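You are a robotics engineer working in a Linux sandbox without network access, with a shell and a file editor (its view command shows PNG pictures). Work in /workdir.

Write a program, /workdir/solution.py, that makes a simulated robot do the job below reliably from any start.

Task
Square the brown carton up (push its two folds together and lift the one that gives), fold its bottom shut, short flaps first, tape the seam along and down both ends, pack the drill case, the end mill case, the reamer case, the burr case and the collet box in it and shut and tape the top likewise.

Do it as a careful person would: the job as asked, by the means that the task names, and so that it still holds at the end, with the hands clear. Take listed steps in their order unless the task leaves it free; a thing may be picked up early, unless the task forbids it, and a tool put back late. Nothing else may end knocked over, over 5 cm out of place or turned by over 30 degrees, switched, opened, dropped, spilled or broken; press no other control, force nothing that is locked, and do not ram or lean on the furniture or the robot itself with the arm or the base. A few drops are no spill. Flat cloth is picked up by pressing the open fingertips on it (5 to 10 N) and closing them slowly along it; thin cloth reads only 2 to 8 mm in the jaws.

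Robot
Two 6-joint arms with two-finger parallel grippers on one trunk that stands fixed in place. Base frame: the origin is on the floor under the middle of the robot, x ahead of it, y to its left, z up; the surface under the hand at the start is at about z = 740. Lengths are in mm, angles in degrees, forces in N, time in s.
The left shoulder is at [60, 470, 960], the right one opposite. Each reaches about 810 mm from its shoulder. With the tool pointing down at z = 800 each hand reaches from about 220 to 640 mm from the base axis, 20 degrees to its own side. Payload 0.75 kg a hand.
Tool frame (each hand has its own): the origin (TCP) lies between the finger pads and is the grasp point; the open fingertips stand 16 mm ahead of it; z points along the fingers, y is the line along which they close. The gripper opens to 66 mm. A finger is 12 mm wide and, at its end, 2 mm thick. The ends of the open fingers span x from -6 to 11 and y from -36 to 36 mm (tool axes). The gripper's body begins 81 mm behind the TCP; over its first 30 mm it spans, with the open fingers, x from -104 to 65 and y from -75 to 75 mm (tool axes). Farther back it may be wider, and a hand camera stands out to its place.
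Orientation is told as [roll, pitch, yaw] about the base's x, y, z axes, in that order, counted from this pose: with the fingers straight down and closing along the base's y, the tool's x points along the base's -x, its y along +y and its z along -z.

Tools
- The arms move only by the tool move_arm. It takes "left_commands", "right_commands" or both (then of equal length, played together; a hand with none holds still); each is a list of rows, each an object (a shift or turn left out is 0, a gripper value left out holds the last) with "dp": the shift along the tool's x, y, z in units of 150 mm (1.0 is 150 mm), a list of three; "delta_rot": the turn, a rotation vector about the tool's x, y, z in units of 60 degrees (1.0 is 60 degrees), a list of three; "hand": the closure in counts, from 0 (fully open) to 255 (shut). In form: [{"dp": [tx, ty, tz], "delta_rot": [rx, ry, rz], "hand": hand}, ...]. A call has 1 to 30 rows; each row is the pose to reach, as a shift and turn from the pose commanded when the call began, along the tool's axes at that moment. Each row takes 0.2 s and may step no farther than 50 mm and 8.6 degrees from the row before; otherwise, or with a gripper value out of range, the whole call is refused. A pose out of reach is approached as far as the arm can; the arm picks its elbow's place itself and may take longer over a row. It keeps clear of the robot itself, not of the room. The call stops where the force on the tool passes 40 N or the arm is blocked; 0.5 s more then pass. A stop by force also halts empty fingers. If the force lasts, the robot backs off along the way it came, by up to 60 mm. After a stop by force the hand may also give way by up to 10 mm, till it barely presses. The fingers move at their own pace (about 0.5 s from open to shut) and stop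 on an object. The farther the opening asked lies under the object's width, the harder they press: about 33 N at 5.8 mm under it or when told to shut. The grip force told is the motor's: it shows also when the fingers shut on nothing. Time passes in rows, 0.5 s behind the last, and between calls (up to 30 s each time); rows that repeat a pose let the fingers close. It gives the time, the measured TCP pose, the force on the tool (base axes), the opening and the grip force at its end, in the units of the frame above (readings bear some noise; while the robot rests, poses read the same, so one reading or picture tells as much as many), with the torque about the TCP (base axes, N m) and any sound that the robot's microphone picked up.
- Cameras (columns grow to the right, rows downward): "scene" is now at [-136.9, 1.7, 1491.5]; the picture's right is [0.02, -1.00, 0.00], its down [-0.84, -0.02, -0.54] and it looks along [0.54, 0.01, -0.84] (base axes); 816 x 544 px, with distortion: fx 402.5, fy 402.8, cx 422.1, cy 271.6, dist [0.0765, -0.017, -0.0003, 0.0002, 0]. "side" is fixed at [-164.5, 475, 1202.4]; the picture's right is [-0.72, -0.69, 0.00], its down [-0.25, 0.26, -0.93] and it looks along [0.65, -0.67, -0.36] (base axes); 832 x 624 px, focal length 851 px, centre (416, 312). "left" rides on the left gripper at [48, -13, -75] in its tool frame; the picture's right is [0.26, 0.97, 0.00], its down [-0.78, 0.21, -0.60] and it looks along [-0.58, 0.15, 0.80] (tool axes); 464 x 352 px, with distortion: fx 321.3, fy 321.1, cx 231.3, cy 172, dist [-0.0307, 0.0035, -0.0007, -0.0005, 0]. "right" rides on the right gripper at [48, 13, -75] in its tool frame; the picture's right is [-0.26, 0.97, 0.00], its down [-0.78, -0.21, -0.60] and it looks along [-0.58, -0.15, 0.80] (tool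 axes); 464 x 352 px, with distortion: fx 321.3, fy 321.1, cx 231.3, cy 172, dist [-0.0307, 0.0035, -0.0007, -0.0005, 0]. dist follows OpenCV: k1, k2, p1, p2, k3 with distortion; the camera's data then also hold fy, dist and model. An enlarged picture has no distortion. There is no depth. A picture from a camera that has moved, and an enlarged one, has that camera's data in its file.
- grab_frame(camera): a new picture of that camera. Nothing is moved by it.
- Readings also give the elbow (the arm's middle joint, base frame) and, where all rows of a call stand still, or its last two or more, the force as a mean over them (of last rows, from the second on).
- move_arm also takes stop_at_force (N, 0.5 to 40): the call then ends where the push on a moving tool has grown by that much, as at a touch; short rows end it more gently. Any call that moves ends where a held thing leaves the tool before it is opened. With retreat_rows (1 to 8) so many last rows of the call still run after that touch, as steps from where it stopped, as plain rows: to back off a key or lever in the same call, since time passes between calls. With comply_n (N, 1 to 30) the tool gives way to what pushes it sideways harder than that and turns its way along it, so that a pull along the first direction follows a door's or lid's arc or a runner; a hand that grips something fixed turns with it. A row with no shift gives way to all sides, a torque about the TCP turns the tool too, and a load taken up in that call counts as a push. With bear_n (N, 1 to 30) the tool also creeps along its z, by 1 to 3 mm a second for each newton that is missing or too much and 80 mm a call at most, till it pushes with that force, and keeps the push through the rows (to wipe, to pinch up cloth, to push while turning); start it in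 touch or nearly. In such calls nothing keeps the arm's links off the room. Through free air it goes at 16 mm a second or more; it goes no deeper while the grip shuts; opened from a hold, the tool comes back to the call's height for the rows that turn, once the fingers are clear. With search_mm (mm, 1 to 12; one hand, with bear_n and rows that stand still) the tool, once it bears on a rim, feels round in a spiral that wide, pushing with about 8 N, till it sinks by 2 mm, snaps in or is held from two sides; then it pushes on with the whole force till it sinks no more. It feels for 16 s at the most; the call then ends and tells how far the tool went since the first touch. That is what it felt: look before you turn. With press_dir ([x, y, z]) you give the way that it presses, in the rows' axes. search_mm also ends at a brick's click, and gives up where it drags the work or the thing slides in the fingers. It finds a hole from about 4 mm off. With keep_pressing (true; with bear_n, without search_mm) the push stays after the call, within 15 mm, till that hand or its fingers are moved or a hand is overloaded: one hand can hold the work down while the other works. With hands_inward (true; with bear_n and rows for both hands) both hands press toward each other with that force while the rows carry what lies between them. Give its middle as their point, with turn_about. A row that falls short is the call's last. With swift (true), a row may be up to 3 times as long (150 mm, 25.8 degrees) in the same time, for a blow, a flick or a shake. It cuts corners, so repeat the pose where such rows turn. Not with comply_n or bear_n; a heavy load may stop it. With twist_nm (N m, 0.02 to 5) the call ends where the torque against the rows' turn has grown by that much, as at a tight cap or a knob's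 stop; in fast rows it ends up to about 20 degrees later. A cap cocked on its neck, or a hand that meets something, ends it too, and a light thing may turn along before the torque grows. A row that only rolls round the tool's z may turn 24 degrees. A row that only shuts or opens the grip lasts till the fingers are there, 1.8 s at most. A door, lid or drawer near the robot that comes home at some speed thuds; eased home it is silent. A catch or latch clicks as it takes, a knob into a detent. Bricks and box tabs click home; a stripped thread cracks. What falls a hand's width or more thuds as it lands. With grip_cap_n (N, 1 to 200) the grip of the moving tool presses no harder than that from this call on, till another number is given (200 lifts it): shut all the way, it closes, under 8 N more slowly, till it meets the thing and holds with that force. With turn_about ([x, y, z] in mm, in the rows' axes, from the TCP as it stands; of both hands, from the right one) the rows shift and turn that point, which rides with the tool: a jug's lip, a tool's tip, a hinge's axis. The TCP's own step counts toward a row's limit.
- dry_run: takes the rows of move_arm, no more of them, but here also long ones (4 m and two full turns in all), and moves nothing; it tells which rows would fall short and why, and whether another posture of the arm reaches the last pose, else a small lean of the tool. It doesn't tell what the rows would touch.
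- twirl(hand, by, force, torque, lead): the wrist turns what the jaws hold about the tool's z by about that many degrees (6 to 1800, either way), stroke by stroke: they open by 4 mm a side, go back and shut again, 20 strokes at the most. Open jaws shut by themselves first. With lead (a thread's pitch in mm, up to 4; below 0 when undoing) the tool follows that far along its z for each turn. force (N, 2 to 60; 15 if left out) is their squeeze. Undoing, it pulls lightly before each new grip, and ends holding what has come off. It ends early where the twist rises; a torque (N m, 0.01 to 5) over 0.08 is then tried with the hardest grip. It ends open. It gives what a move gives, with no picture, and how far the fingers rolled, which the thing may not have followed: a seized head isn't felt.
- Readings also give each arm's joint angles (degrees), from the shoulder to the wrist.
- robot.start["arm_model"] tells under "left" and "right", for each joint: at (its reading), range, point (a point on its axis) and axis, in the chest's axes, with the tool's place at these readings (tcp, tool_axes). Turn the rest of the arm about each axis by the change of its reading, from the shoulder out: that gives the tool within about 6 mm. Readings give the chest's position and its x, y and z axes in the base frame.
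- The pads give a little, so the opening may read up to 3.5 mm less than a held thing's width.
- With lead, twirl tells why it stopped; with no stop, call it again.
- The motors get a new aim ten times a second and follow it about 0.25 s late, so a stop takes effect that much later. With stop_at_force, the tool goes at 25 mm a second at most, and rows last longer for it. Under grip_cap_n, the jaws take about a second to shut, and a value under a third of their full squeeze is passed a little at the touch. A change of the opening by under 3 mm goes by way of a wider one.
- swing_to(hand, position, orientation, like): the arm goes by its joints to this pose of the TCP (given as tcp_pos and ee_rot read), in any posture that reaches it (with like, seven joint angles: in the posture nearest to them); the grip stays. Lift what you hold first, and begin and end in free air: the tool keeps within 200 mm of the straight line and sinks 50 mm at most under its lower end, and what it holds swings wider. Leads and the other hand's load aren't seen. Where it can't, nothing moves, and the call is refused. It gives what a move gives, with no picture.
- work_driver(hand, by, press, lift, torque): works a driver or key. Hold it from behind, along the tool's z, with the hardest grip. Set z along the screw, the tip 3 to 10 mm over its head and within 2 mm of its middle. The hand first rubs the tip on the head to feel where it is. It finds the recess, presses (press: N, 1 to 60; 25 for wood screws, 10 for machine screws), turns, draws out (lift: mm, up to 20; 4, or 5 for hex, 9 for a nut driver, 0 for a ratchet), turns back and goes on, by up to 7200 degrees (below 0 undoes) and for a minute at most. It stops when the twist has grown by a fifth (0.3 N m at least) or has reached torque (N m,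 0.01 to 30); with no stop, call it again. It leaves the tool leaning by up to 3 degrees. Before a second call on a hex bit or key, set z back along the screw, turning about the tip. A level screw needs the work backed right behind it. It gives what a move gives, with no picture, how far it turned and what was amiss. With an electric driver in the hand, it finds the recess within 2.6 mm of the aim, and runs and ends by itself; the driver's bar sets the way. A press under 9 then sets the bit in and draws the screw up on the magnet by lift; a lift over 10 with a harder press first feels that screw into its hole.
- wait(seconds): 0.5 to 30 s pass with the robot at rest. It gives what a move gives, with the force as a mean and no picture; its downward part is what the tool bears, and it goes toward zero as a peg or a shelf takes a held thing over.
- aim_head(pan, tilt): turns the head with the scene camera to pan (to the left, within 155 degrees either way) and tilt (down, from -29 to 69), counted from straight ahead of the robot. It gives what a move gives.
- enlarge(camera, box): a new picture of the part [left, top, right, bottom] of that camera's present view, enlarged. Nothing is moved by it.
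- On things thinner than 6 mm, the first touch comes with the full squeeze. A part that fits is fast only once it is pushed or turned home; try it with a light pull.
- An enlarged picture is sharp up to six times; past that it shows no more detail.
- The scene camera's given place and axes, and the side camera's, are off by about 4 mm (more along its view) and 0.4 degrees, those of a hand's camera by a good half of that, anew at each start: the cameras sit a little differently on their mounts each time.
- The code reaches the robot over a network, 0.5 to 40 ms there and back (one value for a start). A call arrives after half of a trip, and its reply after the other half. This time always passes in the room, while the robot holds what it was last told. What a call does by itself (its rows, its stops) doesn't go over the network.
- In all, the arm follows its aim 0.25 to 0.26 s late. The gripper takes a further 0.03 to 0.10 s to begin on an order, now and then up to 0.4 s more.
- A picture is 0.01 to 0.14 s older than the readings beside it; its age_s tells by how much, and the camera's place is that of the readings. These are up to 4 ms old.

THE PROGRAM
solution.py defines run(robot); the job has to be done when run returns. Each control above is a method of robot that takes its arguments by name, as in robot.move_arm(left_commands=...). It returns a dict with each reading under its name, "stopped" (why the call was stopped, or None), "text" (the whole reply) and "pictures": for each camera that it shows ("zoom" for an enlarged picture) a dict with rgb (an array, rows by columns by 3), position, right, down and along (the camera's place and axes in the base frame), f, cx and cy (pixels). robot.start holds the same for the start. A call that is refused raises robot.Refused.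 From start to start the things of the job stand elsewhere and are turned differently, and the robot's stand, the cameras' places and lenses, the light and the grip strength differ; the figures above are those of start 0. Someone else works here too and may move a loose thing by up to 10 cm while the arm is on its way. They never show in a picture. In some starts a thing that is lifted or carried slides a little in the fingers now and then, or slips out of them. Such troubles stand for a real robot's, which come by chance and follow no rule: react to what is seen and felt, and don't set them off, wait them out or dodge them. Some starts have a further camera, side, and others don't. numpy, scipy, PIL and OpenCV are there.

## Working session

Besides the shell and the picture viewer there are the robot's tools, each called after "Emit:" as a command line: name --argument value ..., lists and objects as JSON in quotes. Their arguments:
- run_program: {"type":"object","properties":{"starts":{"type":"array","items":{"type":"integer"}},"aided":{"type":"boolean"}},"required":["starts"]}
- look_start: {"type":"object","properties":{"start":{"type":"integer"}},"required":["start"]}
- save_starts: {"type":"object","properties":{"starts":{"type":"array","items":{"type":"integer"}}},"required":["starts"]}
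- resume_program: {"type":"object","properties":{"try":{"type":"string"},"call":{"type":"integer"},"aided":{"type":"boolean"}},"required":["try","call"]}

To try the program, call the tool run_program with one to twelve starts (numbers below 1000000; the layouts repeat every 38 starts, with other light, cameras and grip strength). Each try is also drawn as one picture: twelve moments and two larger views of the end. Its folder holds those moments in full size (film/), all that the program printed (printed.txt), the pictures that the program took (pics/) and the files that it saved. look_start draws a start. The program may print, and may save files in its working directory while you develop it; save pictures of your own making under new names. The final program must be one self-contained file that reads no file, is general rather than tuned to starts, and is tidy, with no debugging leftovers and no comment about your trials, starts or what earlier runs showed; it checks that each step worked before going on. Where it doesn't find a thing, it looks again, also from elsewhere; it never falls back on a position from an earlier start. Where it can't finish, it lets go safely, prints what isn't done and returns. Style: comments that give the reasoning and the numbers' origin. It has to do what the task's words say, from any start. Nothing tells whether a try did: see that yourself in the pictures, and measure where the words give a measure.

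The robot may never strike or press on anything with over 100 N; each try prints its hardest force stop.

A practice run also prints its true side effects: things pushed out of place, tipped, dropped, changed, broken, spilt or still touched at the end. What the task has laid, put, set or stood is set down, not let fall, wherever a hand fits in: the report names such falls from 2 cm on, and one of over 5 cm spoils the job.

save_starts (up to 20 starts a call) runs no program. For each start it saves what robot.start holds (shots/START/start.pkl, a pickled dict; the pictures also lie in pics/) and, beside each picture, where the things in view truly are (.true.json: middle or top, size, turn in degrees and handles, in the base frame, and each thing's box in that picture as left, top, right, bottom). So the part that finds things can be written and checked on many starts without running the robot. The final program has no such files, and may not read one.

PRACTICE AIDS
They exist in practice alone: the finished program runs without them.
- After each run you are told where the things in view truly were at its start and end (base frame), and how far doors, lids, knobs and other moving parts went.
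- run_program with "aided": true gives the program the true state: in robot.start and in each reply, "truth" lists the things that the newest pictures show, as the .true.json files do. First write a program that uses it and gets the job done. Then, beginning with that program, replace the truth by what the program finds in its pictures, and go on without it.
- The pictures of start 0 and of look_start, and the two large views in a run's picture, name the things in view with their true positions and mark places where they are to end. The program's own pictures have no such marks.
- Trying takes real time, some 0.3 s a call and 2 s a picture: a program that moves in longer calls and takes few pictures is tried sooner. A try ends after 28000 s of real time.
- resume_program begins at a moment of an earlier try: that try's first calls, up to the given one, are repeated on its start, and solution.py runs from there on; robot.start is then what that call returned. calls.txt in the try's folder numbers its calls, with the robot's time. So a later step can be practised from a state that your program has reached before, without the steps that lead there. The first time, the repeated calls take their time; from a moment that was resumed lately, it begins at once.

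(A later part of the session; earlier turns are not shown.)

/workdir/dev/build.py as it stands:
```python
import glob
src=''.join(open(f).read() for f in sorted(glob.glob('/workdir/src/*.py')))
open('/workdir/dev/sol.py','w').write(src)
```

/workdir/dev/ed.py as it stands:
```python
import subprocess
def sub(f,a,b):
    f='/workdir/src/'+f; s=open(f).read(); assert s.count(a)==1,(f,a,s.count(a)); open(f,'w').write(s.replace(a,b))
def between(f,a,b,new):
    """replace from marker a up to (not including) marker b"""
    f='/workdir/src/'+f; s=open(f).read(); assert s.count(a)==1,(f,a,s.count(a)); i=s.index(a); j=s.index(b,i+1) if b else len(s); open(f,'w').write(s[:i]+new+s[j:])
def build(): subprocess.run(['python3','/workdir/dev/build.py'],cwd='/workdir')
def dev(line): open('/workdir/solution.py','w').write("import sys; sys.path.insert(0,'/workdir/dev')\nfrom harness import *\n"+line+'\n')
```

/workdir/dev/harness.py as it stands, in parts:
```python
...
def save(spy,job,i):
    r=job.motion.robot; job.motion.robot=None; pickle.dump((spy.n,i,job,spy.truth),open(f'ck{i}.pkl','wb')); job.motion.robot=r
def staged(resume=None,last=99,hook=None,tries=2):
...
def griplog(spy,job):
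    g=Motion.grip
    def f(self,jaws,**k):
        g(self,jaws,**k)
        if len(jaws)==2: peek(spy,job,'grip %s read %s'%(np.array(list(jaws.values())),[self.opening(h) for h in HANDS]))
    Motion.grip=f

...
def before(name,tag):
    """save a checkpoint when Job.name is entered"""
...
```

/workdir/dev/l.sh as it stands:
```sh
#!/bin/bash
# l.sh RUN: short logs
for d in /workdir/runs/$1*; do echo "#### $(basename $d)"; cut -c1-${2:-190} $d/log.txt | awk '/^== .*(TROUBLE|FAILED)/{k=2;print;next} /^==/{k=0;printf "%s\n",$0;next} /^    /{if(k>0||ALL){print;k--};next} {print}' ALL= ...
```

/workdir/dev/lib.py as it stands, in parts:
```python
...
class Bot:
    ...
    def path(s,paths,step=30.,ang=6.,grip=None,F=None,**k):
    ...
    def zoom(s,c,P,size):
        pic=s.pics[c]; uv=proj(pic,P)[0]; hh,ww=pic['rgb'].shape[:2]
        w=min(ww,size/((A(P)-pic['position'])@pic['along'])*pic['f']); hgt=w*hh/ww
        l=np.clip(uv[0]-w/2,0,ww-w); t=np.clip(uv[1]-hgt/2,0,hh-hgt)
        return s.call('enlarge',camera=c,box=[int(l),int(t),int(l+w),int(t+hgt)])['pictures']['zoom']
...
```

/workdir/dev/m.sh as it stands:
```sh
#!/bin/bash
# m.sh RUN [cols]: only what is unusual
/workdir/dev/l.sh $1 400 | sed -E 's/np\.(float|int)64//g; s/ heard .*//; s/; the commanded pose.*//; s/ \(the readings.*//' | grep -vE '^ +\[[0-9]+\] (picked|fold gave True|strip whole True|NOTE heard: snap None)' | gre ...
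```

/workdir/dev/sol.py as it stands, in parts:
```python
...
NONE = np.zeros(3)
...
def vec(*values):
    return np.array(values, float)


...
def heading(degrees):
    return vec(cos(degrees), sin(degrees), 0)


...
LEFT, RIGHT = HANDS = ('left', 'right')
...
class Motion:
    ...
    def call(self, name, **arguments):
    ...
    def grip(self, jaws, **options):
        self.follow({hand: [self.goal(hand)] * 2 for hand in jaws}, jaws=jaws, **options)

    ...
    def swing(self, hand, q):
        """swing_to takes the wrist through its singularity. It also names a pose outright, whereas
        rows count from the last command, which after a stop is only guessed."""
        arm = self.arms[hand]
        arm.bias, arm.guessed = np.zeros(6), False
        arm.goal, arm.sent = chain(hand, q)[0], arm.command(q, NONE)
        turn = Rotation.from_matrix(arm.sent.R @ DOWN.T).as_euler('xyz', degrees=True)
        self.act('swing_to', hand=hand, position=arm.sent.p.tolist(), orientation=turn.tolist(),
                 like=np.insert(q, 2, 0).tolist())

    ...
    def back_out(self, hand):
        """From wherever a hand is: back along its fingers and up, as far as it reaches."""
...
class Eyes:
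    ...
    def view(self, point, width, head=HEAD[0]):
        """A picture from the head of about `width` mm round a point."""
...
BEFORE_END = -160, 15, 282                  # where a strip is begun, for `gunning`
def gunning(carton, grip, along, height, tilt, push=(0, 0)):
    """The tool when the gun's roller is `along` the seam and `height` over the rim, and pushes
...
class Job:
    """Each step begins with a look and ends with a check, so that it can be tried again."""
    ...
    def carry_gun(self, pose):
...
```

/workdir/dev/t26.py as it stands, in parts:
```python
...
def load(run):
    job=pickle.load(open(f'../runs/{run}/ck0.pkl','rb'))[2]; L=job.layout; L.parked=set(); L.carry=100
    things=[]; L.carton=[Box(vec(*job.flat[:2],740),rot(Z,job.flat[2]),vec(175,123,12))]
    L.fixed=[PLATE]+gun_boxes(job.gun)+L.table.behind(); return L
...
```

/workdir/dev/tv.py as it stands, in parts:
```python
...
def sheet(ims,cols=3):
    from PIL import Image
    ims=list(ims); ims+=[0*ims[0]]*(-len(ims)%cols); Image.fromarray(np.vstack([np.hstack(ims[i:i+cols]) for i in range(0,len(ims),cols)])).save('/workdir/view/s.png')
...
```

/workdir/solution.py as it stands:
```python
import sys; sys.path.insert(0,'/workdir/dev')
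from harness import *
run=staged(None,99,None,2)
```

Emit:
run_program --starts '[41,43,46,47]' --aided true

```text
start 41: the program ran to its end; ended at 1157 s after 560 calls; force stops 0; side effects: none; picture: runs/082_start41/film.png
truly, at the start (base frame, mm): brown carton middle [435.0, -74.0, 742.0], turned -83.0 degrees; drill case middle [443.0, 242.0, 751.0], turned -17.0 degrees; brown carton inside top [394.0, -79.0, 818.0], turned -83.0 degrees; end mill case middle [648.0, 267.0, 752.0], turned 12.0 degrees; reamer case middle [330.0, 166.0, 753.0], turned 176.0 degrees; burr case middle [357.0, 362.0, 750.0], turned 90.0 degrees; collet box middle [486.0, 163.0, 764.0], turned -6.0 degrees; brown carton left bottom flap middle [351.0, -60.0, 748.0], turned to 0.0 degrees (shut 90.0, open 0.0); brown carton front bottom flap middle [350.0, -85.0, 742.0], turned to 0.0 degrees (shut 90.0, open 0.0); brown carton back bottom flap middle [369.0, -234.0, 751.0], turned to 0.0 degrees (shut 90.0, open 0.0); brown carton left wall middle [432.0, -49.0, 748.0], turned to 2.0 degrees (shut 90.0, open 0.0); brown carton right bottom flap middle [376.0, -258.0, 744.0], turned to -0.0 degrees (shut 90.0, open 0.0); brown carton back wall middle [455.0, -223.0, 751.0], turned to 178.0 degrees (shut 90.0, open 0.0); brown carton right wall middle [458.0, -248.0, 744.0], turned to 2.0 degrees (shut 90.0, open 0.0); brown carton left top flap middle [514.0, -39.0, 748.0], turned to 0.0 degrees (shut 90.0, open 0.0); brown carton front top flap middle [521.0, -63.0, 742.0], turned to 0.0 degrees (shut 90.0, open 0.0)
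truly, at the end (base frame, mm): brown carton middle [433.0, -43.0, 790.0], turned -43.0 degrees; drill case middle [424.0, -132.0, 758.0], turned -135.0 degrees; brown carton inside top [380.0, -99.0, 748.0], turned -43.0 degrees; end mill case middle [338.0, -56.0, 759.0], turned -131.0 degrees; reamer case middle [382.0, -96.0, 756.0], turned 47.0 degrees; burr case middle [368.0, -115.0, 779.0], turned 47.0 degrees; collet box middle [412.0, -63.0, 792.0], turned 138.0 degrees; blue tape gun middle [502.0, -397.0, 769.0], turned 12.0 degrees; brown carton right top flap middle [427.0, -144.0, 834.0], turned to 90.0 degrees (shut 90.0, open 0.0); brown carton back top flap middle [356.0, -129.0, 838.0], turned to 90.1 degrees (shut 90.0, open 0.0); brown carton right wall middle [456.0, -170.0, 790.0], turned to 88.6 degrees (shut 90.0, open 0.0); brown carton back wall middle [330.0, -157.0, 790.0], turned to 91.4 degrees (shut 90.0, open 0.0)
truly, parts that move: brown carton left bottom flap turns from 90 (shut) to 0 (open) degrees: 0 at the start, 0 to 163.2 on the way, 89.7 at the end; brown carton front bottom flap turns from 90 (shut) to 0 (open) degrees: 0 at the start, -1.1 to 90.6 on the way, 90 at the end; brown carton back bottom flap turns from 90 (shut) to 0 (open) degrees: 0 at the start, -1.2 to 90.6 on the way, 90 at the end; brown carton left wall turns from 90 (shut) to 0 (open) degrees: 2 at the start, 2 to 100.4 on the way, 88.6 at the end; brown carton right bottom flap turns from 90 (shut) to 0 (open) degrees: -0 at the start, -0 to 162.7 on the way, 89.7 at the end; brown carton back wall turns from 90 (shut) to 0 (open) degrees: 178 at the start, 79.6 to 178 on the way, 91.4 at the end; brown carton right wall turns from 90 (shut) to 0 (open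) degrees: 2 at the start, 2 to 100.4 on the way, 88.6 at the end; brown carton left top flap turns from 90 (shut) to 0 (open) degrees: 0 at the start, 0 to 145.2 on the way, 90 at the end

start 43: the program ran to its end; ended at 1170 s after 564 calls; force stops 0; side effects: none; picture: runs/082_start43/film.png
truly, at the start (base frame, mm): brown carton middle [385.0, -185.0, 742.0], turned -90.0 degrees; drill case middle [345.0, 5.0, 751.0], turned 0.0 degrees; brown carton inside top [343.0, -185.0, 818.0], turned -90.0 degrees; end mill case middle [316.0, 162.0, 752.0], turned 98.0 degrees; reamer case middle [591.0, -49.0, 753.0], turned 111.0 degrees; burr case middle [532.0, 224.0, 750.0], turned -44.0 degrees; collet box middle [395.0, 214.0, 764.0], turned -60.0 degrees; brown carton left wall middle [385.0, -160.0, 748.0], turned to 2.0 degrees (shut 90.0, open 0.0); brown carton left bottom flap middle [303.0, -160.0, 748.0], turned to 0.0 degrees (shut 90.0, open 0.0); brown carton front bottom flap middle [299.0, -185.0, 742.0], turned to 0.0 degrees (shut 90.0, open 0.0); brown carton back wall middle [385.0, -335.0, 751.0], turned to 178.0 degrees (shut 90.0, open 0.0); brown carton left top flap middle [467.0, -160.0, 748.0], turned to 0.0 degrees (shut 90.0, open 0.0); brown carton back bottom flap middle [299.0, -335.0, 751.0], turned to 0.0 degrees (shut 90.0, open 0.0); brown carton front top flap middle [471.0, -185.0, 742.0], turned to 0.0 degrees (shut 90.0, open 0.0); brown carton right wall middle [385.0, -360.0, 744.0], turned to 2.0 degrees (shut 90.0, open 0.0); brown carton back top flap middle [471.0, -335.0, 751.0], turned to 0.0 degrees (shut 90.0, open 0.0)
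truly, at the end (base frame, mm): brown carton middle [446.0, -43.0, 790.0], turned -42.0 degrees; drill case middle [437.0, -130.0, 758.0], turned -134.0 degrees; brown carton inside top [394.0, -100.0, 748.0], turned -42.0 degrees; end mill case middle [352.0, -60.0, 759.0], turned -131.0 degrees; reamer case middle [398.0, -95.0, 756.0], turned -132.0 degrees; burr case middle [375.0, -118.0, 779.0], turned -133.0 degrees; collet box middle [427.0, -66.0, 793.0], turned -136.0 degrees; blue tape gun middle [404.0, -574.0, 769.0], turned 9.0 degrees; brown carton right top flap middle [442.0, -144.0, 834.0], turned to 90.0 degrees (shut 90.0, open 0.0); brown carton back top flap middle [370.0, -130.0, 838.0], turned to 90.1 degrees (shut 90.0, open 0.0); brown carton right wall middle [470.0, -170.0, 790.0], turned to 88.9 degrees (shut 90.0, open 0.0); brown carton back wall middle [344.0, -158.0, 790.0], turned to 91.1 degrees (shut 90.0, open 0.0)
truly, parts that move: brown carton left wall turns from 90 (shut) to 0 (open) degrees: 2 at the start, 2 to 97.6 on the way, 88.9 at the end; brown carton left bottom flap turns from 90 (shut) to 0 (open) degrees: 0 at the start, 0 to 161.8 on the way, 89.7 at the end; brown carton front bottom flap turns from 90 (shut) to 0 (open) degrees: 0 at the start, -0.2 to 90.4 on the way, 90 at the end; brown carton back wall turns from 90 (shut) to 0 (open) degrees: 178 at the start, 82.4 to 178 on the way, 91.1 at the end; brown carton left top flap turns from 90 (shut) to 0 (open) degrees: 0 at the start, 0 to 145.1 on the way, 90 at the end; brown carton back bottom flap turns from 90 (shut) to 0 (open) degrees: 0 at the start, -1.5 to 90.4 on the way, 90 at the end; brown carton front top flap turns from 90 (shut) to 0 (open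) degrees: 0 at the start, -121 to 90.3 on the way, 90.3 at the end; brown carton right wall turns from 90 (shut) to 0 (open) degrees: 2 at the start, 2 to 97.6 on the way, 88.9 at the end

start 46: the program ran to its end; ended at 1338 s after 642 calls; force stops 0; side effects: none; picture: runs/082_start46/film.png
truly, at the start (base frame, mm): brown carton middle [514.0, -201.0, 742.0], turned -99.0 degrees; drill case middle [285.0, -77.0, 751.0], turned 100.0 degrees; brown carton inside top [472.0, -194.0, 818.0], turned -99.0 degrees; end mill case middle [375.0, 50.0, 752.0], turned -85.0 degrees; reamer case middle [413.0, -42.0, 753.0], turned -5.0 degrees; burr case middle [476.0, 41.0, 750.0], turned -136.0 degrees; collet box middle [578.0, 6.0, 764.0], turned -96.0 degrees; brown carton back bottom flap middle [404.0, -335.0, 751.0], turned to 0.0 degrees (shut 90.0, open 0.0); brown carton right bottom flap middle [404.0, -361.0, 744.0], turned to -0.0 degrees (shut 90.0, open 0.0); brown carton front bottom flap middle [428.0, -187.0, 742.0], turned to 0.0 degrees (shut 90.0, open 0.0); brown carton back wall middle [490.0, -349.0, 751.0], turned to 178.0 degrees (shut 90.0, open 0.0); brown carton left bottom flap middle [436.0, -163.0, 748.0], turned to 0.0 degrees (shut 90.0, open 0.0); brown carton left wall middle [518.0, -176.0, 748.0], turned to 2.0 degrees (shut 90.0, open 0.0); brown carton back top flap middle [575.0, -363.0, 751.0], turned to 0.0 degrees (shut 90.0, open 0.0); brown carton front top flap middle [599.0, -215.0, 742.0], turned to 0.0 degrees (shut 90.0, open 0.0); brown carton left top flap middle [599.0, -190.0, 748.0], turned to 0.0 degrees (shut 90.0, open 0.0)
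truly, at the end (base frame, mm): brown carton middle [443.0, -46.0, 790.0], turned -44.0 degrees; drill case middle [431.0, -136.0, 758.0], turned -133.0 degrees; brown carton inside top [390.0, -101.0, 748.0], turned -44.0 degrees; end mill case middle [351.0, -66.0, 759.0], turned 49.0 degrees; reamer case middle [392.0, -97.0, 756.0], turned -134.0 degrees; burr case middle [373.0, -117.0, 779.0], turned 48.0 degrees; collet box middle [424.0, -67.0, 793.0], turned 45.0 degrees; blue tape gun middle [431.0, -600.0, 769.0], turned 25.0 degrees; brown carton right top flap middle [437.0, -147.0, 834.0], turned to 90.0 degrees (shut 90.0, open 0.0); brown carton back top flap middle [366.0, -132.0, 838.0], turned to 90.1 degrees (shut 90.0, open 0.0); brown carton right wall middle [465.0, -173.0, 790.0], turned to 88.3 degrees (shut 90.0, open 0.0); brown carton back wall middle [340.0, -160.0, 790.0], turned to 91.7 degrees (shut 90.0, open 0.0)
truly, parts that move: brown carton back bottom flap turns from 90 (shut) to 0 (open) degrees: 0 at the start, -1.5 to 90.4 on the way, 90 at the end; brown carton right bottom flap turns from 90 (shut) to 0 (open) degrees: -0 at the start, -0 to 162.1 on the way, 89.7 at the end; brown carton front bottom flap turns from 90 (shut) to 0 (open) degrees: 0 at the start, 0 to 90.4 on the way, 90 at the end; brown carton back wall turns from 90 (shut) to 0 (open) degrees: 178 at the start, 81.9 to 178 on the way, 91.7 at the end; brown carton left bottom flap turns from 90 (shut) to 0 (open) degrees: 0 at the start, 0 to 159.7 on the way, 89.7 at the end; brown carton left wall turns from 90 (shut) to 0 (open) degrees: 2 at the start, 2 to 98.1 on the way, 88.3 at the end; brown carton back top flap turns from 90 (shut) to 0 (open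) degrees: 0 at the start, -120.5 to 90.3 on the way, 90.1 at the end; brown carton front top flap turns from 90 (shut) to 0 (open) degrees: 0 at the start, -120.4 to 90.3 on the way, 90.3 at the end

start 47: the program ran to its end; ended at 1334 s after 640 calls; force stops 0; side effects: none; picture: runs/082_start47/film.png
truly, at the start (base frame, mm): brown carton middle [379.0, -353.0, 742.0], turned -15.0 degrees; drill case middle [381.0, -153.0, 751.0], turned 15.0 degrees; brown carton inside top [369.0, -394.0, 818.0], turned -15.0 degrees; end mill case middle [363.0, -45.0, 752.0], turned -16.0 degrees; reamer case middle [576.0, -154.0, 753.0], turned -114.0 degrees; burr case middle [456.0, 132.0, 750.0], turned 120.0 degrees; collet box middle [478.0, 7.0, 764.0], turned -91.0 degrees; brown carton left wall middle [355.0, -346.0, 748.0], turned to 2.0 degrees (shut 90.0, open 0.0); brown carton left bottom flap middle [334.0, -426.0, 748.0], turned to 0.0 degrees (shut 90.0, open 0.0); brown carton front bottom flap middle [357.0, -436.0, 742.0], turned to 0.0 degrees (shut 90.0, open 0.0); brown carton left top flap middle [376.0, -267.0, 748.0], turned to 0.0 degrees (shut 90.0, open 0.0); brown carton front top flap middle [401.0, -269.0, 742.0], turned to 0.0 degrees (shut 90.0, open 0.0); brown carton back wall middle [524.0, -391.0, 751.0], turned to 178.0 degrees (shut 90.0, open 0.0); brown carton back bottom flap middle [502.0, -474.0, 751.0], turned to 0.0 degrees (shut 90.0, open 0.0); brown carton back top flap middle [546.0, -308.0, 751.0], turned to 0.0 degrees (shut 90.0, open 0.0); brown carton right bottom flap middle [528.0, -477.0, 744.0], turned to -0.0 degrees (shut 90.0, open 0.0)
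truly, at the end (base frame, mm): brown carton middle [436.0, -41.0, 790.0], turned -42.0 degrees; drill case middle [436.0, -130.0, 758.0], turned -130.0 degrees; brown carton inside top [385.0, -99.0, 748.0], turned -42.0 degrees; end mill case middle [351.0, -51.0, 759.0], turned 47.0 degrees; reamer case middle [394.0, -96.0, 756.0], turned 48.0 degrees; burr case middle [369.0, -112.0, 779.0], turned 45.0 degrees; collet box middle [420.0, -60.0, 793.0], turned -132.0 degrees; brown carton right top flap middle [433.0, -142.0, 834.0], turned to 90.0 degrees (shut 90.0, open 0.0); brown carton back top flap middle [361.0, -129.0, 838.0], turned to 90.1 degrees (shut 90.0, open 0.0); brown carton right wall middle [462.0, -167.0, 790.0], turned to 89.3 degrees (shut 90.0, open 0.0); brown carton back wall middle [335.0, -157.0, 790.0], turned to 90.7 degrees (shut 90.0, open 0.0)
truly, parts that move: brown carton left wall turns from 90 (shut) to 0 (open) degrees: 2 at the start, 2 to 98.2 on the way, 89.3 at the end; brown carton left bottom flap turns from 90 (shut) to 0 (open) degrees: 0 at the start, 0 to 160 on the way, 89.7 at the end; brown carton front bottom flap turns from 90 (shut) to 0 (open) degrees: 0 at the start, -0.4 to 90.5 on the way, 90 at the end; brown carton left top flap turns from 90 (shut) to 0 (open) degrees: 0 at the start, 0 to 145.2 on the way, 90 at the end; brown carton front top flap turns from 90 (shut) to 0 (open) degrees: 0 at the start, -119.1 to 90.3 on the way, 90.3 at the end; brown carton back wall turns from 90 (shut) to 0 (open) degrees: 178 at the start, 81.8 to 178 on the way, 90.7 at the end; brown carton back bottom flap turns from 90 (shut) to 0 (open) degrees: 0 at the start, -1.5 to 90.6 on the way, 90 at the end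; brown carton back top flap turns from 90 (shut) to 0 (open) degrees: 0 at the start, -127.5 to 90.3 on the way, 90.1 at the end
```

```bash
cd /workdir/dev; ./m.sh 082; ls ../runs/082_start41 ../runs/082_start41/film; cat ../runs/082_start41/printed.txt | tail
```

```text
#### 082_start41
== [94] 1 make room t=205 cpu=24
  [158] NOTE  stopped in row 2 (left hand): the held thing left the tool
  [166] fold_short_flaps [328.0, -165.0, 864.0] -41.0 90 bbf=-0.7 fbf=-0.1 ftf=0.8 lbf=106 rbf=106.4 rtf=-0 rw=87.3
  [191] fold_long_flaps [341.0, -169.0, 864.0] -33.0 90 bbf=90.6 btf=0.2 bw=91.3 fbf=90.6 lbf=96.2 ltf=0 lw=88.7 rbf=96.4 rw=88.7
  [205] grip [-58.  -17.5  -5.4] 52
== [253] 4 fold and tape its bottom t=548 cpu=57
  [398] NOTE  stopped in row 11 (left hand): the held thing left the tool
  at pack:1820 > f:101 > pick:1736 > move:376 > follow:373
Trying to pack the collet box: stopped in row 11 (left hand): the held thing left the tool
== [399] TROUBLE t=831 cpu=106
    [433.0, -1.0, 790.0] -89.0 90 bbf=90.3 btf=-72.3 bw=91.4 fbf=90.3 ftf=-71.5 lbf=90 ltf=0 lw=88.6 rtf=-0
    true [356.   -3.9 789.9] yaw -89.0 up [ 0. -0.  1.] th 88.6 | seen [361.7  -4.7  91.1   1.  838.   -1.   -0.2 -74.9 -71.9]
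== [427] 11 pack the collet box t=882 cpu=116
  [461] fold_short_flaps [430.0, -49.0, 790.0] -44.0 90 btf=-72.3 bw=91.4 rtf=86.9 rw=88.6
  [492] fold_long_flaps [433.0, -43.0, 790.0] -43.0 90 bbf=90 btf=90.3 bw=91.3 fbf=90 ftf=90.3 lbf=89.7 ltf=90 lw=88.7 rtf=90
  [506] grip [-53.9 -17.5  -4.5] 46
  [509] NOTE heard: rip, snap, rip None
  [538] NOTE heard: rip, snap, rip None
== [560] 12 fold and tape its top t=1157 cpu=153
#### 082_start43
== [131] 1 make room t=286 cpu=39
  [195] NOTE  stopped in row 2 (left hand): the held thing left the tool
  [203] fold_short_flaps [335.0, -158.0, 864.0] -42.0 90 bbf=-1.4 fbf=-0.2 ftf=0.2 rbf=104.3 rtf=0 rw=87.3
  [228] fold_long_flaps [345.0, -162.0, 864.0] -36.0 90 bbf=90.4 btf=0.8 bw=92.3 fbf=90.4 lbf=93.9 ltf=0 lw=87.7 rbf=93.2 rw=87.7
  [242] grip [-61.8 -17.5  -2.4] 55
== [288] 4 fold and tape its bottom t=620 cpu=69
== [437] 11 pack the collet box t=904 cpu=118
  [470] fold_short_flaps [444.0, -47.0, 790.0] -44.0 90 btf=-70.9 bw=92.3 rtf=85.6 rw=87.7
  [501] fold_long_flaps [446.0, -44.0, 790.0] -42.0 90 bbf=90 btf=90.3 bw=91 fbf=90 ftf=90.3 lbf=89.7 ltf=90 lw=89 rtf=90
  [515] grip [-61.7 -17.5  -3.3] 55
  [518] NOTE heard: rip, snap, rip None
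  [542] NOTE heard: rip, snap, rip None
== [564] 12 fold and tape its top t=1170 cpu=154
#### 082_start46
== [151] 1 make room t=326 cpu=40
  [226] NOTE  stopped in row 2 (right hand): the held thing left the tool
  [234] fold_short_flaps [326.0, -162.0, 864.0] -42.0 90 bbf=-1.4 fbf=0 ftf=0.4 rbf=104.2 rtf=-0 rw=87.3
  [258] fold_long_flaps [334.0, -166.0, 864.0] -36.0 90 bbf=90.4 bw=92.6 fbf=90.4 ftf=0.2 lbf=93.7 ltf=0 lw=87.4 rbf=93.4 rw=87.4
  [266] NOTE  stopped in row 5 (right hand): the held thing left the tool
  at seal:2128 > fetch_gun:1992 > move:376 > follow:373 > send:349
Trying to fold and tape its bottom: stopped in row 5 (right hand): the held thing left the tool
== [267] TROUBLE t=582 cpu=69
    [334.0, -165.0, 864.0] -36.0 90 bbf=89.8 bw=92.6 fbf=90 lbf=93.7 ltf=0 lw=87.4 rbf=93.4 rw=87.4
    true [ 381.5 -104.8  863.9] yaw -35.9 up [-0.  0. -1.] th 87.4 | seen [ 379.6 -107.   144.5   -2.8  912.    90.    90.    90.    95. ]
  [294] fold_long_flaps [335.0, -163.0, 864.0] -35.0 90 bbf=90.3 bw=92.6 fbf=90.4 ftf=-0.8 lbf=93.6 ltf=0 lw=87.4 rbf=93.3 rw=87.4
  [307] grip [-54.4 -17.5  -2. ] 55
== [358] 4 fold and tape its bottom t=761 cpu=86
== [515] 11 pack the collet box t=1069 cpu=141
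  [548] fold_short_flaps [441.0, -48.0, 790.0] -44.0 90 btf=-68.6 rtf=86.1 rw=87.4
  [579] fold_long_flaps [443.0, -46.0, 790.0] -43.0 90 bbf=90 btf=90.2 bw=91.7 fbf=90 ftf=90.3 lbf=89.7 ltf=90 lw=88.3 rtf=90
  [593] grip [-55.5 -17.5  -5.4] 54
  [596] NOTE heard: rip, snap, rip None
  [620] NOTE heard: rip, snap, rip None
== [642] 12 fold and tape its top t=1338 cpu=177
#### 082_start47
== [154] 1 make room t=326 cpu=37
  [240] NOTE  stopped in row 2 (right hand): the held thing left the tool
  [248] fold_short_flaps [323.0, -160.0, 864.0] -43.0 90 bbf=-1.4 fbf=-0.4 ftf=-0.1 rbf=105 rtf=-0 rw=87.3
  [273] fold_long_flaps [332.0, -165.0, 864.0] -36.0 90 bbf=90.5 btf=0.5 bw=91.4 fbf=90.5 lbf=94.9 ltf=0 lw=88.6 rbf=94.9 rw=88.6
  [287] grip [-55.8 -17.5  -1.2] 55
== [336] 4 fold and tape its bottom t=735 cpu=78
  at pack:1820 > f:101 > pick:1734 > check_held:1742
Trying to pack the drill case: the drill case is not squarely in the jaws (0.0 mm).
== [387] TROUBLE t=848 cpu=99
    [430.0, 4.0, 790.0] -88.0 90 btf=-73.1 ftf=-67.7 lbf=91.6 ltf=0 lw=88.5
    true [353.   0. 790.] yaw -88.4 up [0. 0. 1.] th 88.5 | seen [355.   -2.6  91.5   1.3 838.   -0.7   0.1 -74.6 -67.7]
== [501] 11 pack the collet box t=1058 cpu=140
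  [544] fold_short_flaps [433.0, -47.0, 790.0] -43.0 90 btf=-72.9 bw=91.5 rtf=85.2 rw=88.5
  [576] fold_long_flaps [436.0, -42.0, 790.0] -41.0 90 bbf=90 btf=90.3 bw=90.6 fbf=90 ftf=90.3 lbf=89.7 ltf=90 lw=89.4 rtf=90
  [590] grip [-56.4 -17.5  -2.7] 54
  [593] NOTE heard: rip, snap, rip None
  [618] NOTE heard: rip, snap, rip None
== [640] 12 fold and tape its top t=1334 cpu=181
../runs/082_start41:
calls.txt
ck0.pkl
ck1.pkl
ck10.pkl
ck11.pkl
ck12.pkl
ck2.pkl
ck3.pkl
ck4.pkl
ck5.pkl
ck6.pkl
ck7.pkl
ck8.pkl
ck9.pkl
film
film.png
log.txt
pics
pics.pkl
printed.txt
solution.py

../runs/082_start41/film:
00_0s.png
01_48s.png
02_87s.png
03_129s.png
04_185s.png
05_265s.png
06_374s.png
07_518s.png
08_721s.png
09_846s.png
10_990s.png
11_1157s.png
```

View /workdir/runs/082_start41/film.png

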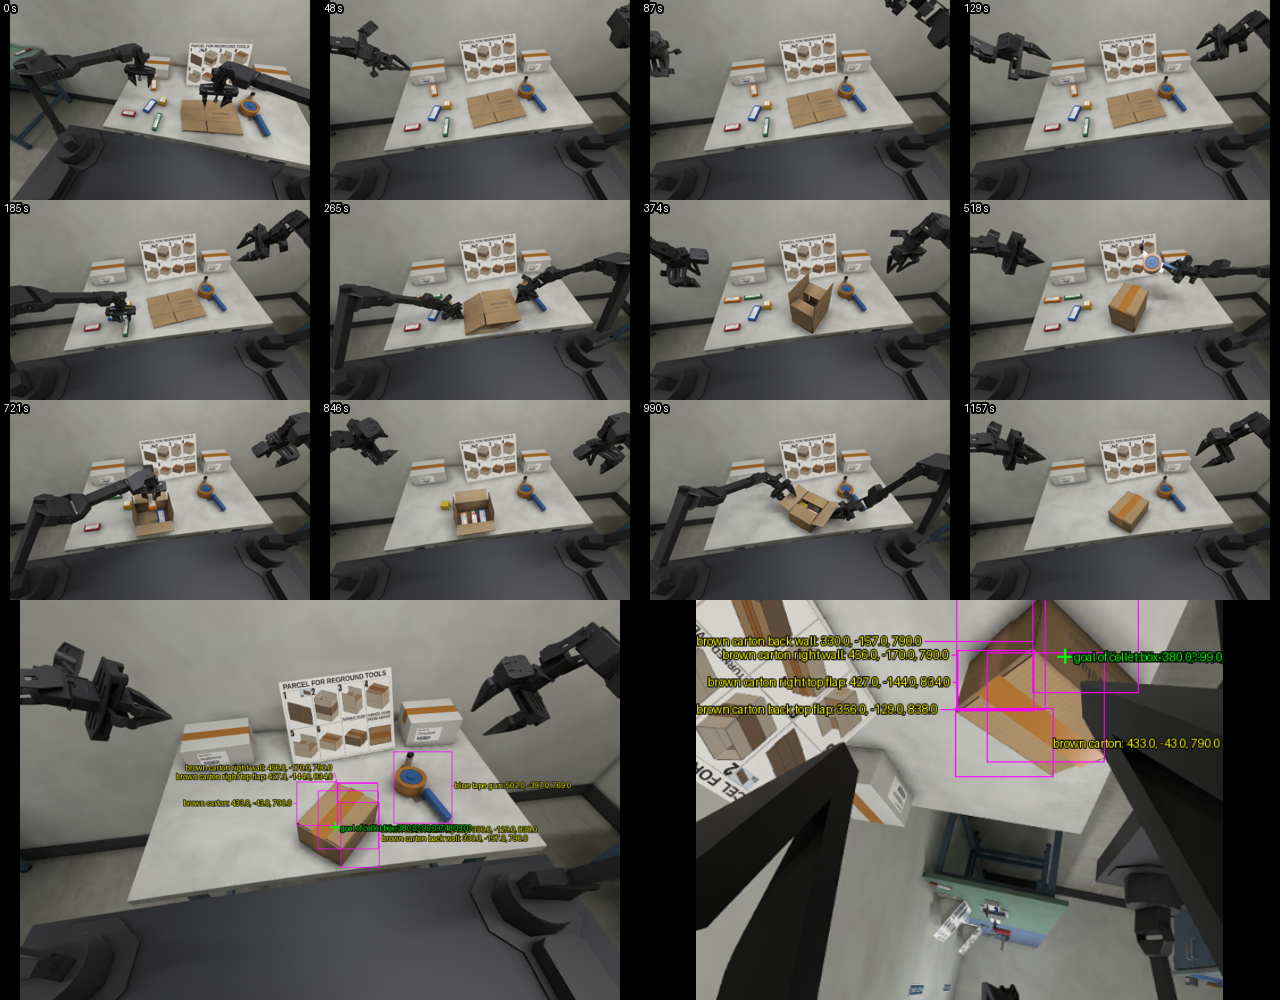

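```bash
cd /workdir/dev; cat q.py; for s in 41 43 46 47; do grep -n "enlarge" ../runs/082_start$s/calls.txt | grep -i right | tail -4 | cut -c1-120; done; ls ../runs/082_start41/pics | tail -12
```

```text
"""q.py RUN n n n ... [-c cols]: chosen zoom pictures"""
from tv import *
a=sys.argv[2:]; cols=3
if '-c' in a: cols=int(a[a.index('-c')+1]); a=a[:a.index('-c')]
P={n:p for n,p,*_ in runpics(sys.argv[1])}; ims=[]; w=min(640,1440//cols)
for n in map(int,a):
    n=min(P,key=lambda k:abs(k-n)); im=cv2.resize(P[n]['rgb'],(w,w*2//3),interpolation=cv2.INTER_AREA); cv2.putText(im,str(n),(4,18),0,.6,(255,0,255),2); ims.append(im)
sheet(ims,cols)
560_zoom.json
560_zoom.png
608_zoom.json
608_zoom.png
609_zoom.json
609_zoom.png
610_zoom.json
610_zoom.png
613_zoom.json
613_zoom.png
615_zoom.json
615_zoom.png
```

```bash
cd /workdir/dev; cat > hv.py <<'EOF'
"""hv.py RUN...: the tape checks' pictures"""
from tv import *
ims=[]
for d in sorted(sum((glob.glob(f'/workdir/runs/{a}*') for a in sys.argv[1:]),[])):
    from PIL import Image
    F=sorted(glob.glob(d+'/pics/*_zoom.json'),key=lambda f:int(f.split('/')[-1].split('_')[0])); J=[json.load(open(f)) for f in F]
    pos=[np.array(j['position']) for j in J]
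    idx=[i for i,p in enumerate(pos) if p[0]>300 and p[2]<1150 and -400<p[1]<-150 and abs(np.array(J[i]['along'])@heading(138)-.0)>0 and np.array(J[i]['along'])@heading(130)>.4]
    idx=[i for i in idx if np.linalg.norm(pos[i][:2]-vec(520,-240))<90][-2:]
    for i in idx:
        for k in (i-1,i):
            im=np.array(Image.open(F[k][:-4]+'png').convert('RGB')); im=cv2.resize(im,(360,260),interpolation=cv2.INTER_AREA); cv2.putText(im,d.split('start')[-1]+':'+F[k].split('/')[-1][:4],(4,18),0,.6,(255,0,255),2); ims.append(im)
sheet(ims,4)
EOF
python3 hv.py 082; cat ../runs/082_start41/pics/613_zoom.json
```

```text
{"position": [533.4, -315.3, 934.1], "right": [-0.9486, -0.2768, 0.1535], "down": [0.0311, 0.401, 0.9156], "along": [-0.315, 0.8732, -0.3717], "f": 313.3, "cx": 230.9, "cy": 172.7, "age_s": 0.084}
```

View /workdir/view/s.png

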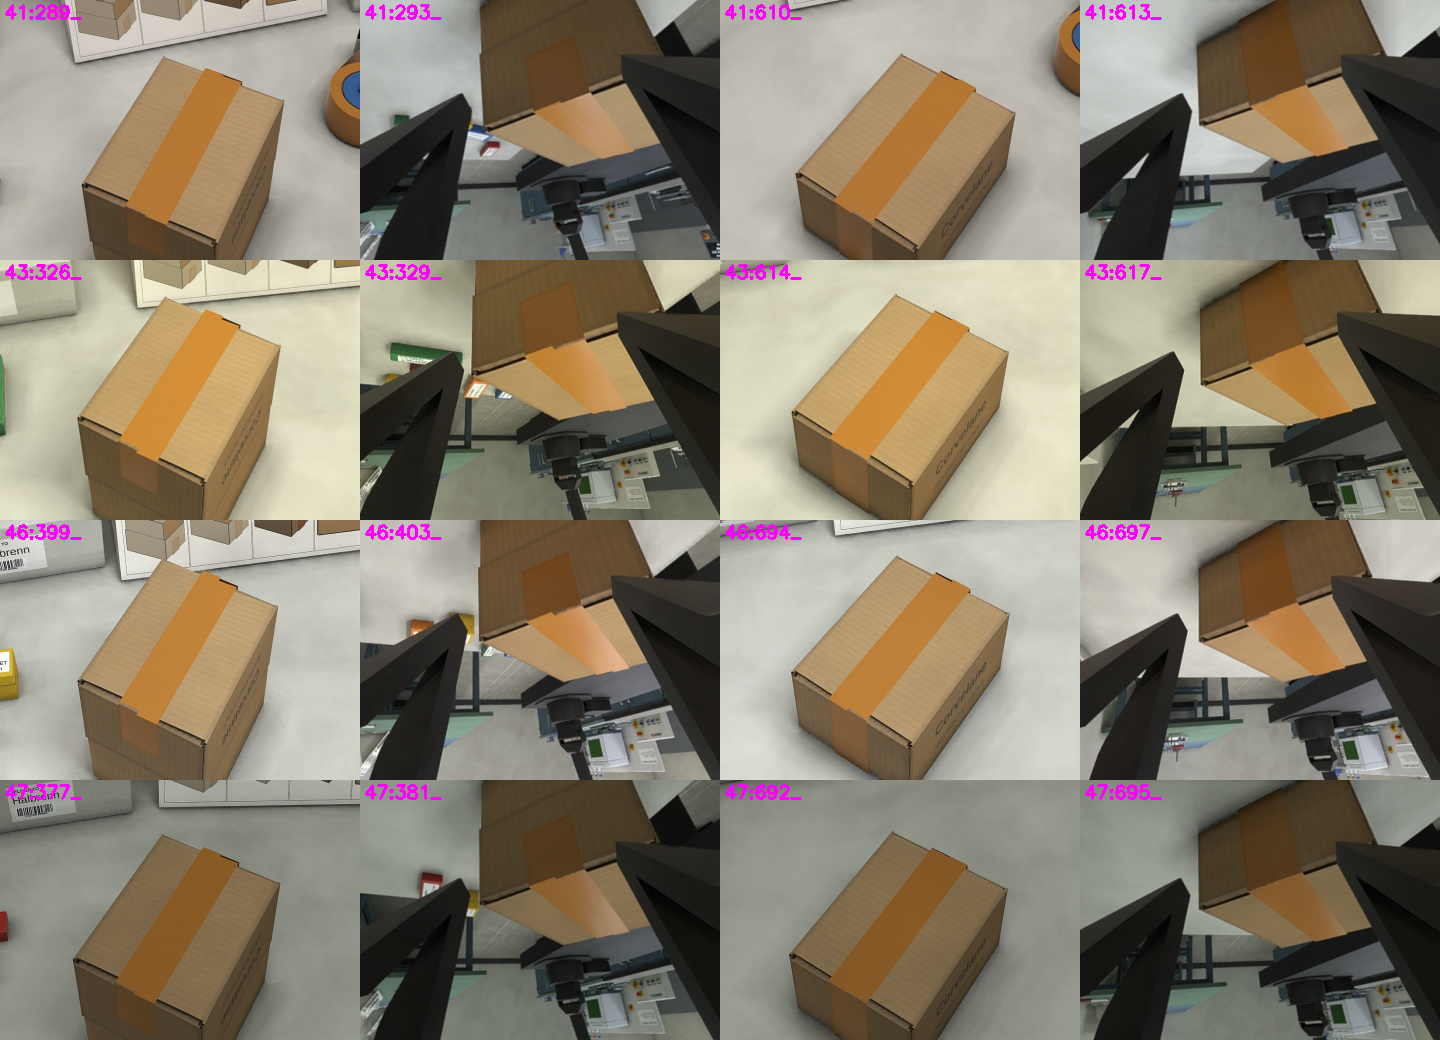

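```bash
cd /workdir; ls pics view runs | head -60; grep -rl "" runs/001*/pics 2>/dev/null | head
```

```text
pics:

runs:
003_start0
004_start0
005_start3
006_start0
007_start3
008_start7
009_start7
010_start16
010_start7
011_start7
012_start7
013_start7
014_start7
015_start0
016_start34
017_start34
018_start34
019_start34
020_start34
021_start34
022_start34
023_start34
024_start34
025_start34
026_start34
027_start34
028_start34
029_start34
030_start34
031_start34
032_start34
033_start34
034_start34
035_start34
036_start34
037_start34
038_start34
039_start34
040_start34
041_start34
042_start34
043_start34
044_start15
044_start16
044_start25
044_start5
045_start15
045_start16
045_start25
045_start5
046_start16
046_start20
046_start25
047_start20
047_start34
048_start34
049_start34
```

```bash
cd /workdir; ls runs/003_start0/pics runs/004_start0/pics | head -40; python3 - <<'EOF'
from PIL import Image
import glob
print([(f,Image.open(f).size) for f in sorted(glob.glob('runs/003_start0/pics/*zoom.png'))][:8])
EOF
```

```text
runs/003_start0/pics:
000_left.json
000_left.png
000_right.json
000_right.png
000_scene.json
000_scene.png
000_side.json
000_side.png
002_zoom.json
002_zoom.png
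003_zoom.json
003_zoom.png
004_zoom.json
004_zoom.png
005_zoom.json
005_zoom.png
006_zoom.json
006_zoom.png
007_zoom.json
007_zoom.png
008_scene.json
008_scene.png
009_right.json
009_right.png

runs/004_start0/pics:
000_left.json
000_left.png
000_right.json
000_right.png
000_scene.json
000_scene.png
000_side.json
000_side.png
003_right.json
003_right.png
007_right.json
007_right.png
008_zoom.json
[('runs/003_start0/pics/002_zoom.png', (816, 542)), ('runs/003_start0/pics/003_zoom.png', (816, 542)), ('runs/003_start0/pics/004_zoom.png', (816, 542)), ('runs/003_start0/pics/005_zoom.png', (832, 624)), ('runs/003_start0/pics/006_zoom.png', (832, 624)), ('runs/003_start0/pics/007_zoom.png', (832, 624))]
```

```bash
cd /workdir; python3 - <<'EOF'
from PIL import Image
ims=[Image.open(f'runs/003_start0/pics/00{i}_zoom.png').convert('RGB').resize((700,480)) for i in (2,3,5,6)]
s=Image.new('RGB',(1400,960)); [s.paste(im,(i%2*700,i//2*480)) for i,im in enumerate(ims)]; s.save('view/s.png')
EOF
```

```text
(no output)
```

View /workdir/view/s.png

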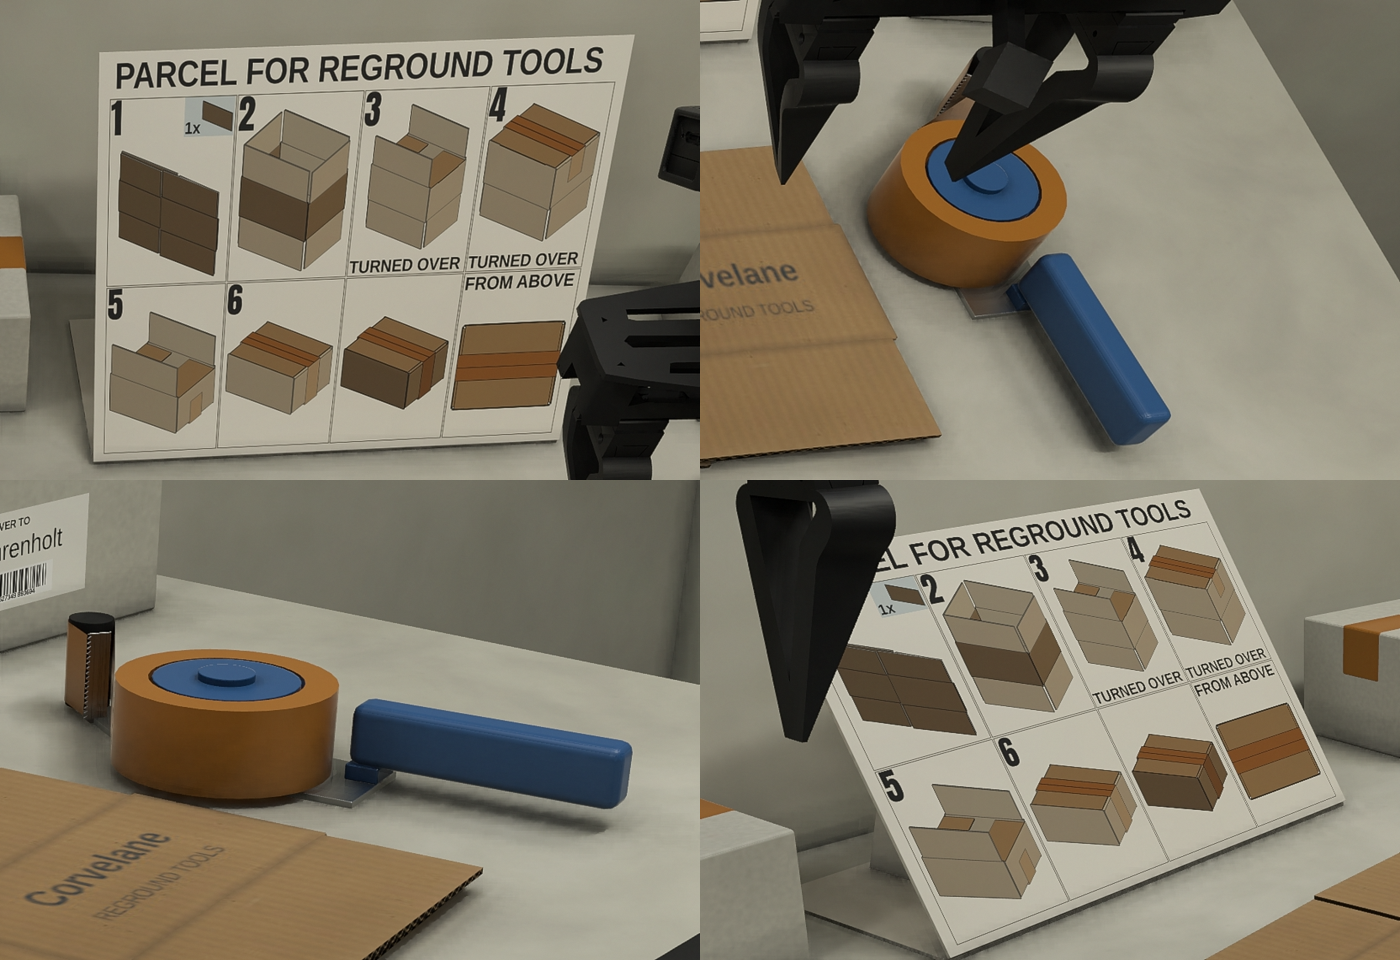

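```bash
cd /workdir/dev; cat > x3.py <<'EOF'
from harness import *
def showgun(spy,job,tag='',near=(480,-400)):
    job.eyes.view(vec(*near,770),650); g=spy.now.get('blue tape gun'); print(f'[{spy.n}] {tag} gun',g and {k:v for k,v in g.items() if k not in('name','box')}); return g
def flaptest(spy,job):
    g=Job.fold_short_flaps
    def f(self,a): g(self,22)
    Job.fold_short_flaps=f; griplog(spy,job); before('fetch_gun','fetch')(spy,job)
    def tape(self):
        self.carry_gun(gunning(self.carton,self.grip,*BEFORE_END)); self.motion.grip({RIGHT:50}); self.grip=None; self.motion.arms[RIGHT].load=0.,NONE
        self.motion.call('wait',seconds=2); self.motion.back_out(RIGHT); showgun(spy,job); raise Enough
    Job.tape=tape
EOF
python3 - <<'EOF'
from ed import *
dev("from x3 import *\nrun=staged('082_start47/ck11.pkl',99,flaptest,0)")
EOF
grep "^== \[501\]" ../runs/082_start47/log.txt; tail -3 ../runs/082_start47/calls.txt | cut -c1-150; python3 -c "
import pickle,sys; sys.path.insert(0,'.'); import sol; print(pickle.load(open('../runs/082_start47/ck11.pkl','rb'))[0])"
```

```text
== [501] 11 pack the collet box t=1058 cpu=140 heard 
638 1330.6 s enlarge
639 1333.8 s move_arm
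640 1333.9 s enlarge
501
```

Emit:
resume_program --try "082_start47" --call 501 --aided true

```text
start 47: the program ran to its end; ended at 1228 s after 94 calls; force stops 0; side effects: pk carton back top is still touched; pk carton front top is still touched; picture: runs/083_start47/film.png
truly, at the start (base frame, mm): brown carton middle [379.0, -353.0, 742.0], turned -15.0 degrees; drill case middle [381.0, -153.0, 751.0], turned 15.0 degrees; brown carton inside top [369.0, -394.0, 818.0], turned -15.0 degrees; end mill case middle [363.0, -45.0, 752.0], turned -16.0 degrees; reamer case middle [576.0, -154.0, 753.0], turned -114.0 degrees; burr case middle [456.0, 132.0, 750.0], turned 120.0 degrees; collet box middle [478.0, 7.0, 764.0], turned -91.0 degrees; brown carton left wall middle [355.0, -346.0, 748.0], turned to 2.0 degrees (shut 90.0, open 0.0); brown carton left bottom flap middle [334.0, -426.0, 748.0], turned to 0.0 degrees (shut 90.0, open 0.0); brown carton front bottom flap middle [357.0, -436.0, 742.0], turned to 0.0 degrees (shut 90.0, open 0.0); brown carton left top flap middle [376.0, -267.0, 748.0], turned to 0.0 degrees (shut 90.0, open 0.0); brown carton front top flap middle [401.0, -269.0, 742.0], turned to 0.0 degrees (shut 90.0, open 0.0); brown carton back wall middle [524.0, -391.0, 751.0], turned to 178.0 degrees (shut 90.0, open 0.0); brown carton back bottom flap middle [502.0, -474.0, 751.0], turned to 0.0 degrees (shut 90.0, open 0.0); brown carton back top flap middle [546.0, -308.0, 751.0], turned to 0.0 degrees (shut 90.0, open 0.0); brown carton right bottom flap middle [528.0, -477.0, 744.0], turned to -0.0 degrees (shut 90.0, open 0.0)
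truly, at the end (base frame, mm): brown carton middle [438.0, -40.0, 790.0], turned -42.0 degrees; drill case middle [436.0, -131.0, 758.0], turned -130.0 degrees; brown carton inside top [386.0, -97.0, 748.0], turned -42.0 degrees; end mill case middle [354.0, -50.0, 759.0], turned 46.0 degrees; reamer case middle [397.0, -95.0, 756.0], turned 49.0 degrees; burr case middle [375.0, -112.0, 779.0], turned 45.0 degrees; collet box middle [417.0, -61.0, 793.0], turned -132.0 degrees; brown carton left top flap middle [341.0, -55.0, 834.0], turned to 90.0 degrees (shut 90.0, open 0.0); brown carton back top flap middle [362.0, -128.0, 838.0], turned to 90.0 degrees (shut 90.0, open 0.0); brown carton front top flap middle [412.0, -68.0, 838.0], turned to 90.3 degrees (shut 90.0, open 0.0); brown carton left wall middle [312.0, -30.0, 790.0], turned to 88.7 degrees (shut 90.0, open 0.0); brown carton back wall middle [337.0, -156.0, 790.0], turned to 91.3 degrees (shut 90.0, open 0.0); brown carton left bottom flap middle [341.0, -55.0, 745.0], turned to 89.7 degrees (shut 90.0, open 0.0); brown carton right top flap middle [434.0, -142.0, 834.0], turned to 90.0 degrees (shut 90.0, open 0.0); brown carton back bottom flap middle [362.0, -128.0, 742.0], turned to 90.0 degrees (shut 90.0, open 0.0); brown carton front bottom flap middle [412.0, -69.0, 742.0], turned to 90.0 degrees (shut 90.0, open 0.0)
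truly, parts that move: brown carton left wall turns from 90 (shut) to 0 (open) degrees: 2 at the start, 2 to 98.1 on the way, 88.7 at the end; brown carton left bottom flap turns from 90 (shut) to 0 (open) degrees: 0 at the start, 0 to 160.6 on the way, 89.7 at the end; brown carton front bottom flap turns from 90 (shut) to 0 (open) degrees: 0 at the start, -0.5 to 90.5 on the way, 90 at the end; brown carton left top flap turns from 90 (shut) to 0 (open) degrees: 0 at the start, 0 to 145.2 on the way, 90 at the end; brown carton front top flap turns from 90 (shut) to 0 (open) degrees: 0 at the start, -119.3 to 90.3 on the way, 90.3 at the end; brown carton back wall turns from 90 (shut) to 0 (open) degrees: 178 at the start, 81.9 to 178 on the way, 91.3 at the end; brown carton back bottom flap turns from 90 (shut) to 0 (open) degrees: 0 at the start, -1.5 to 90.6 on the way, 90 at the end; brown carton back top flap turns from 90 (shut) to 0 (open) degrees: 0 at the start, -128.5 to 90.3 on the way, 90 at the end
```

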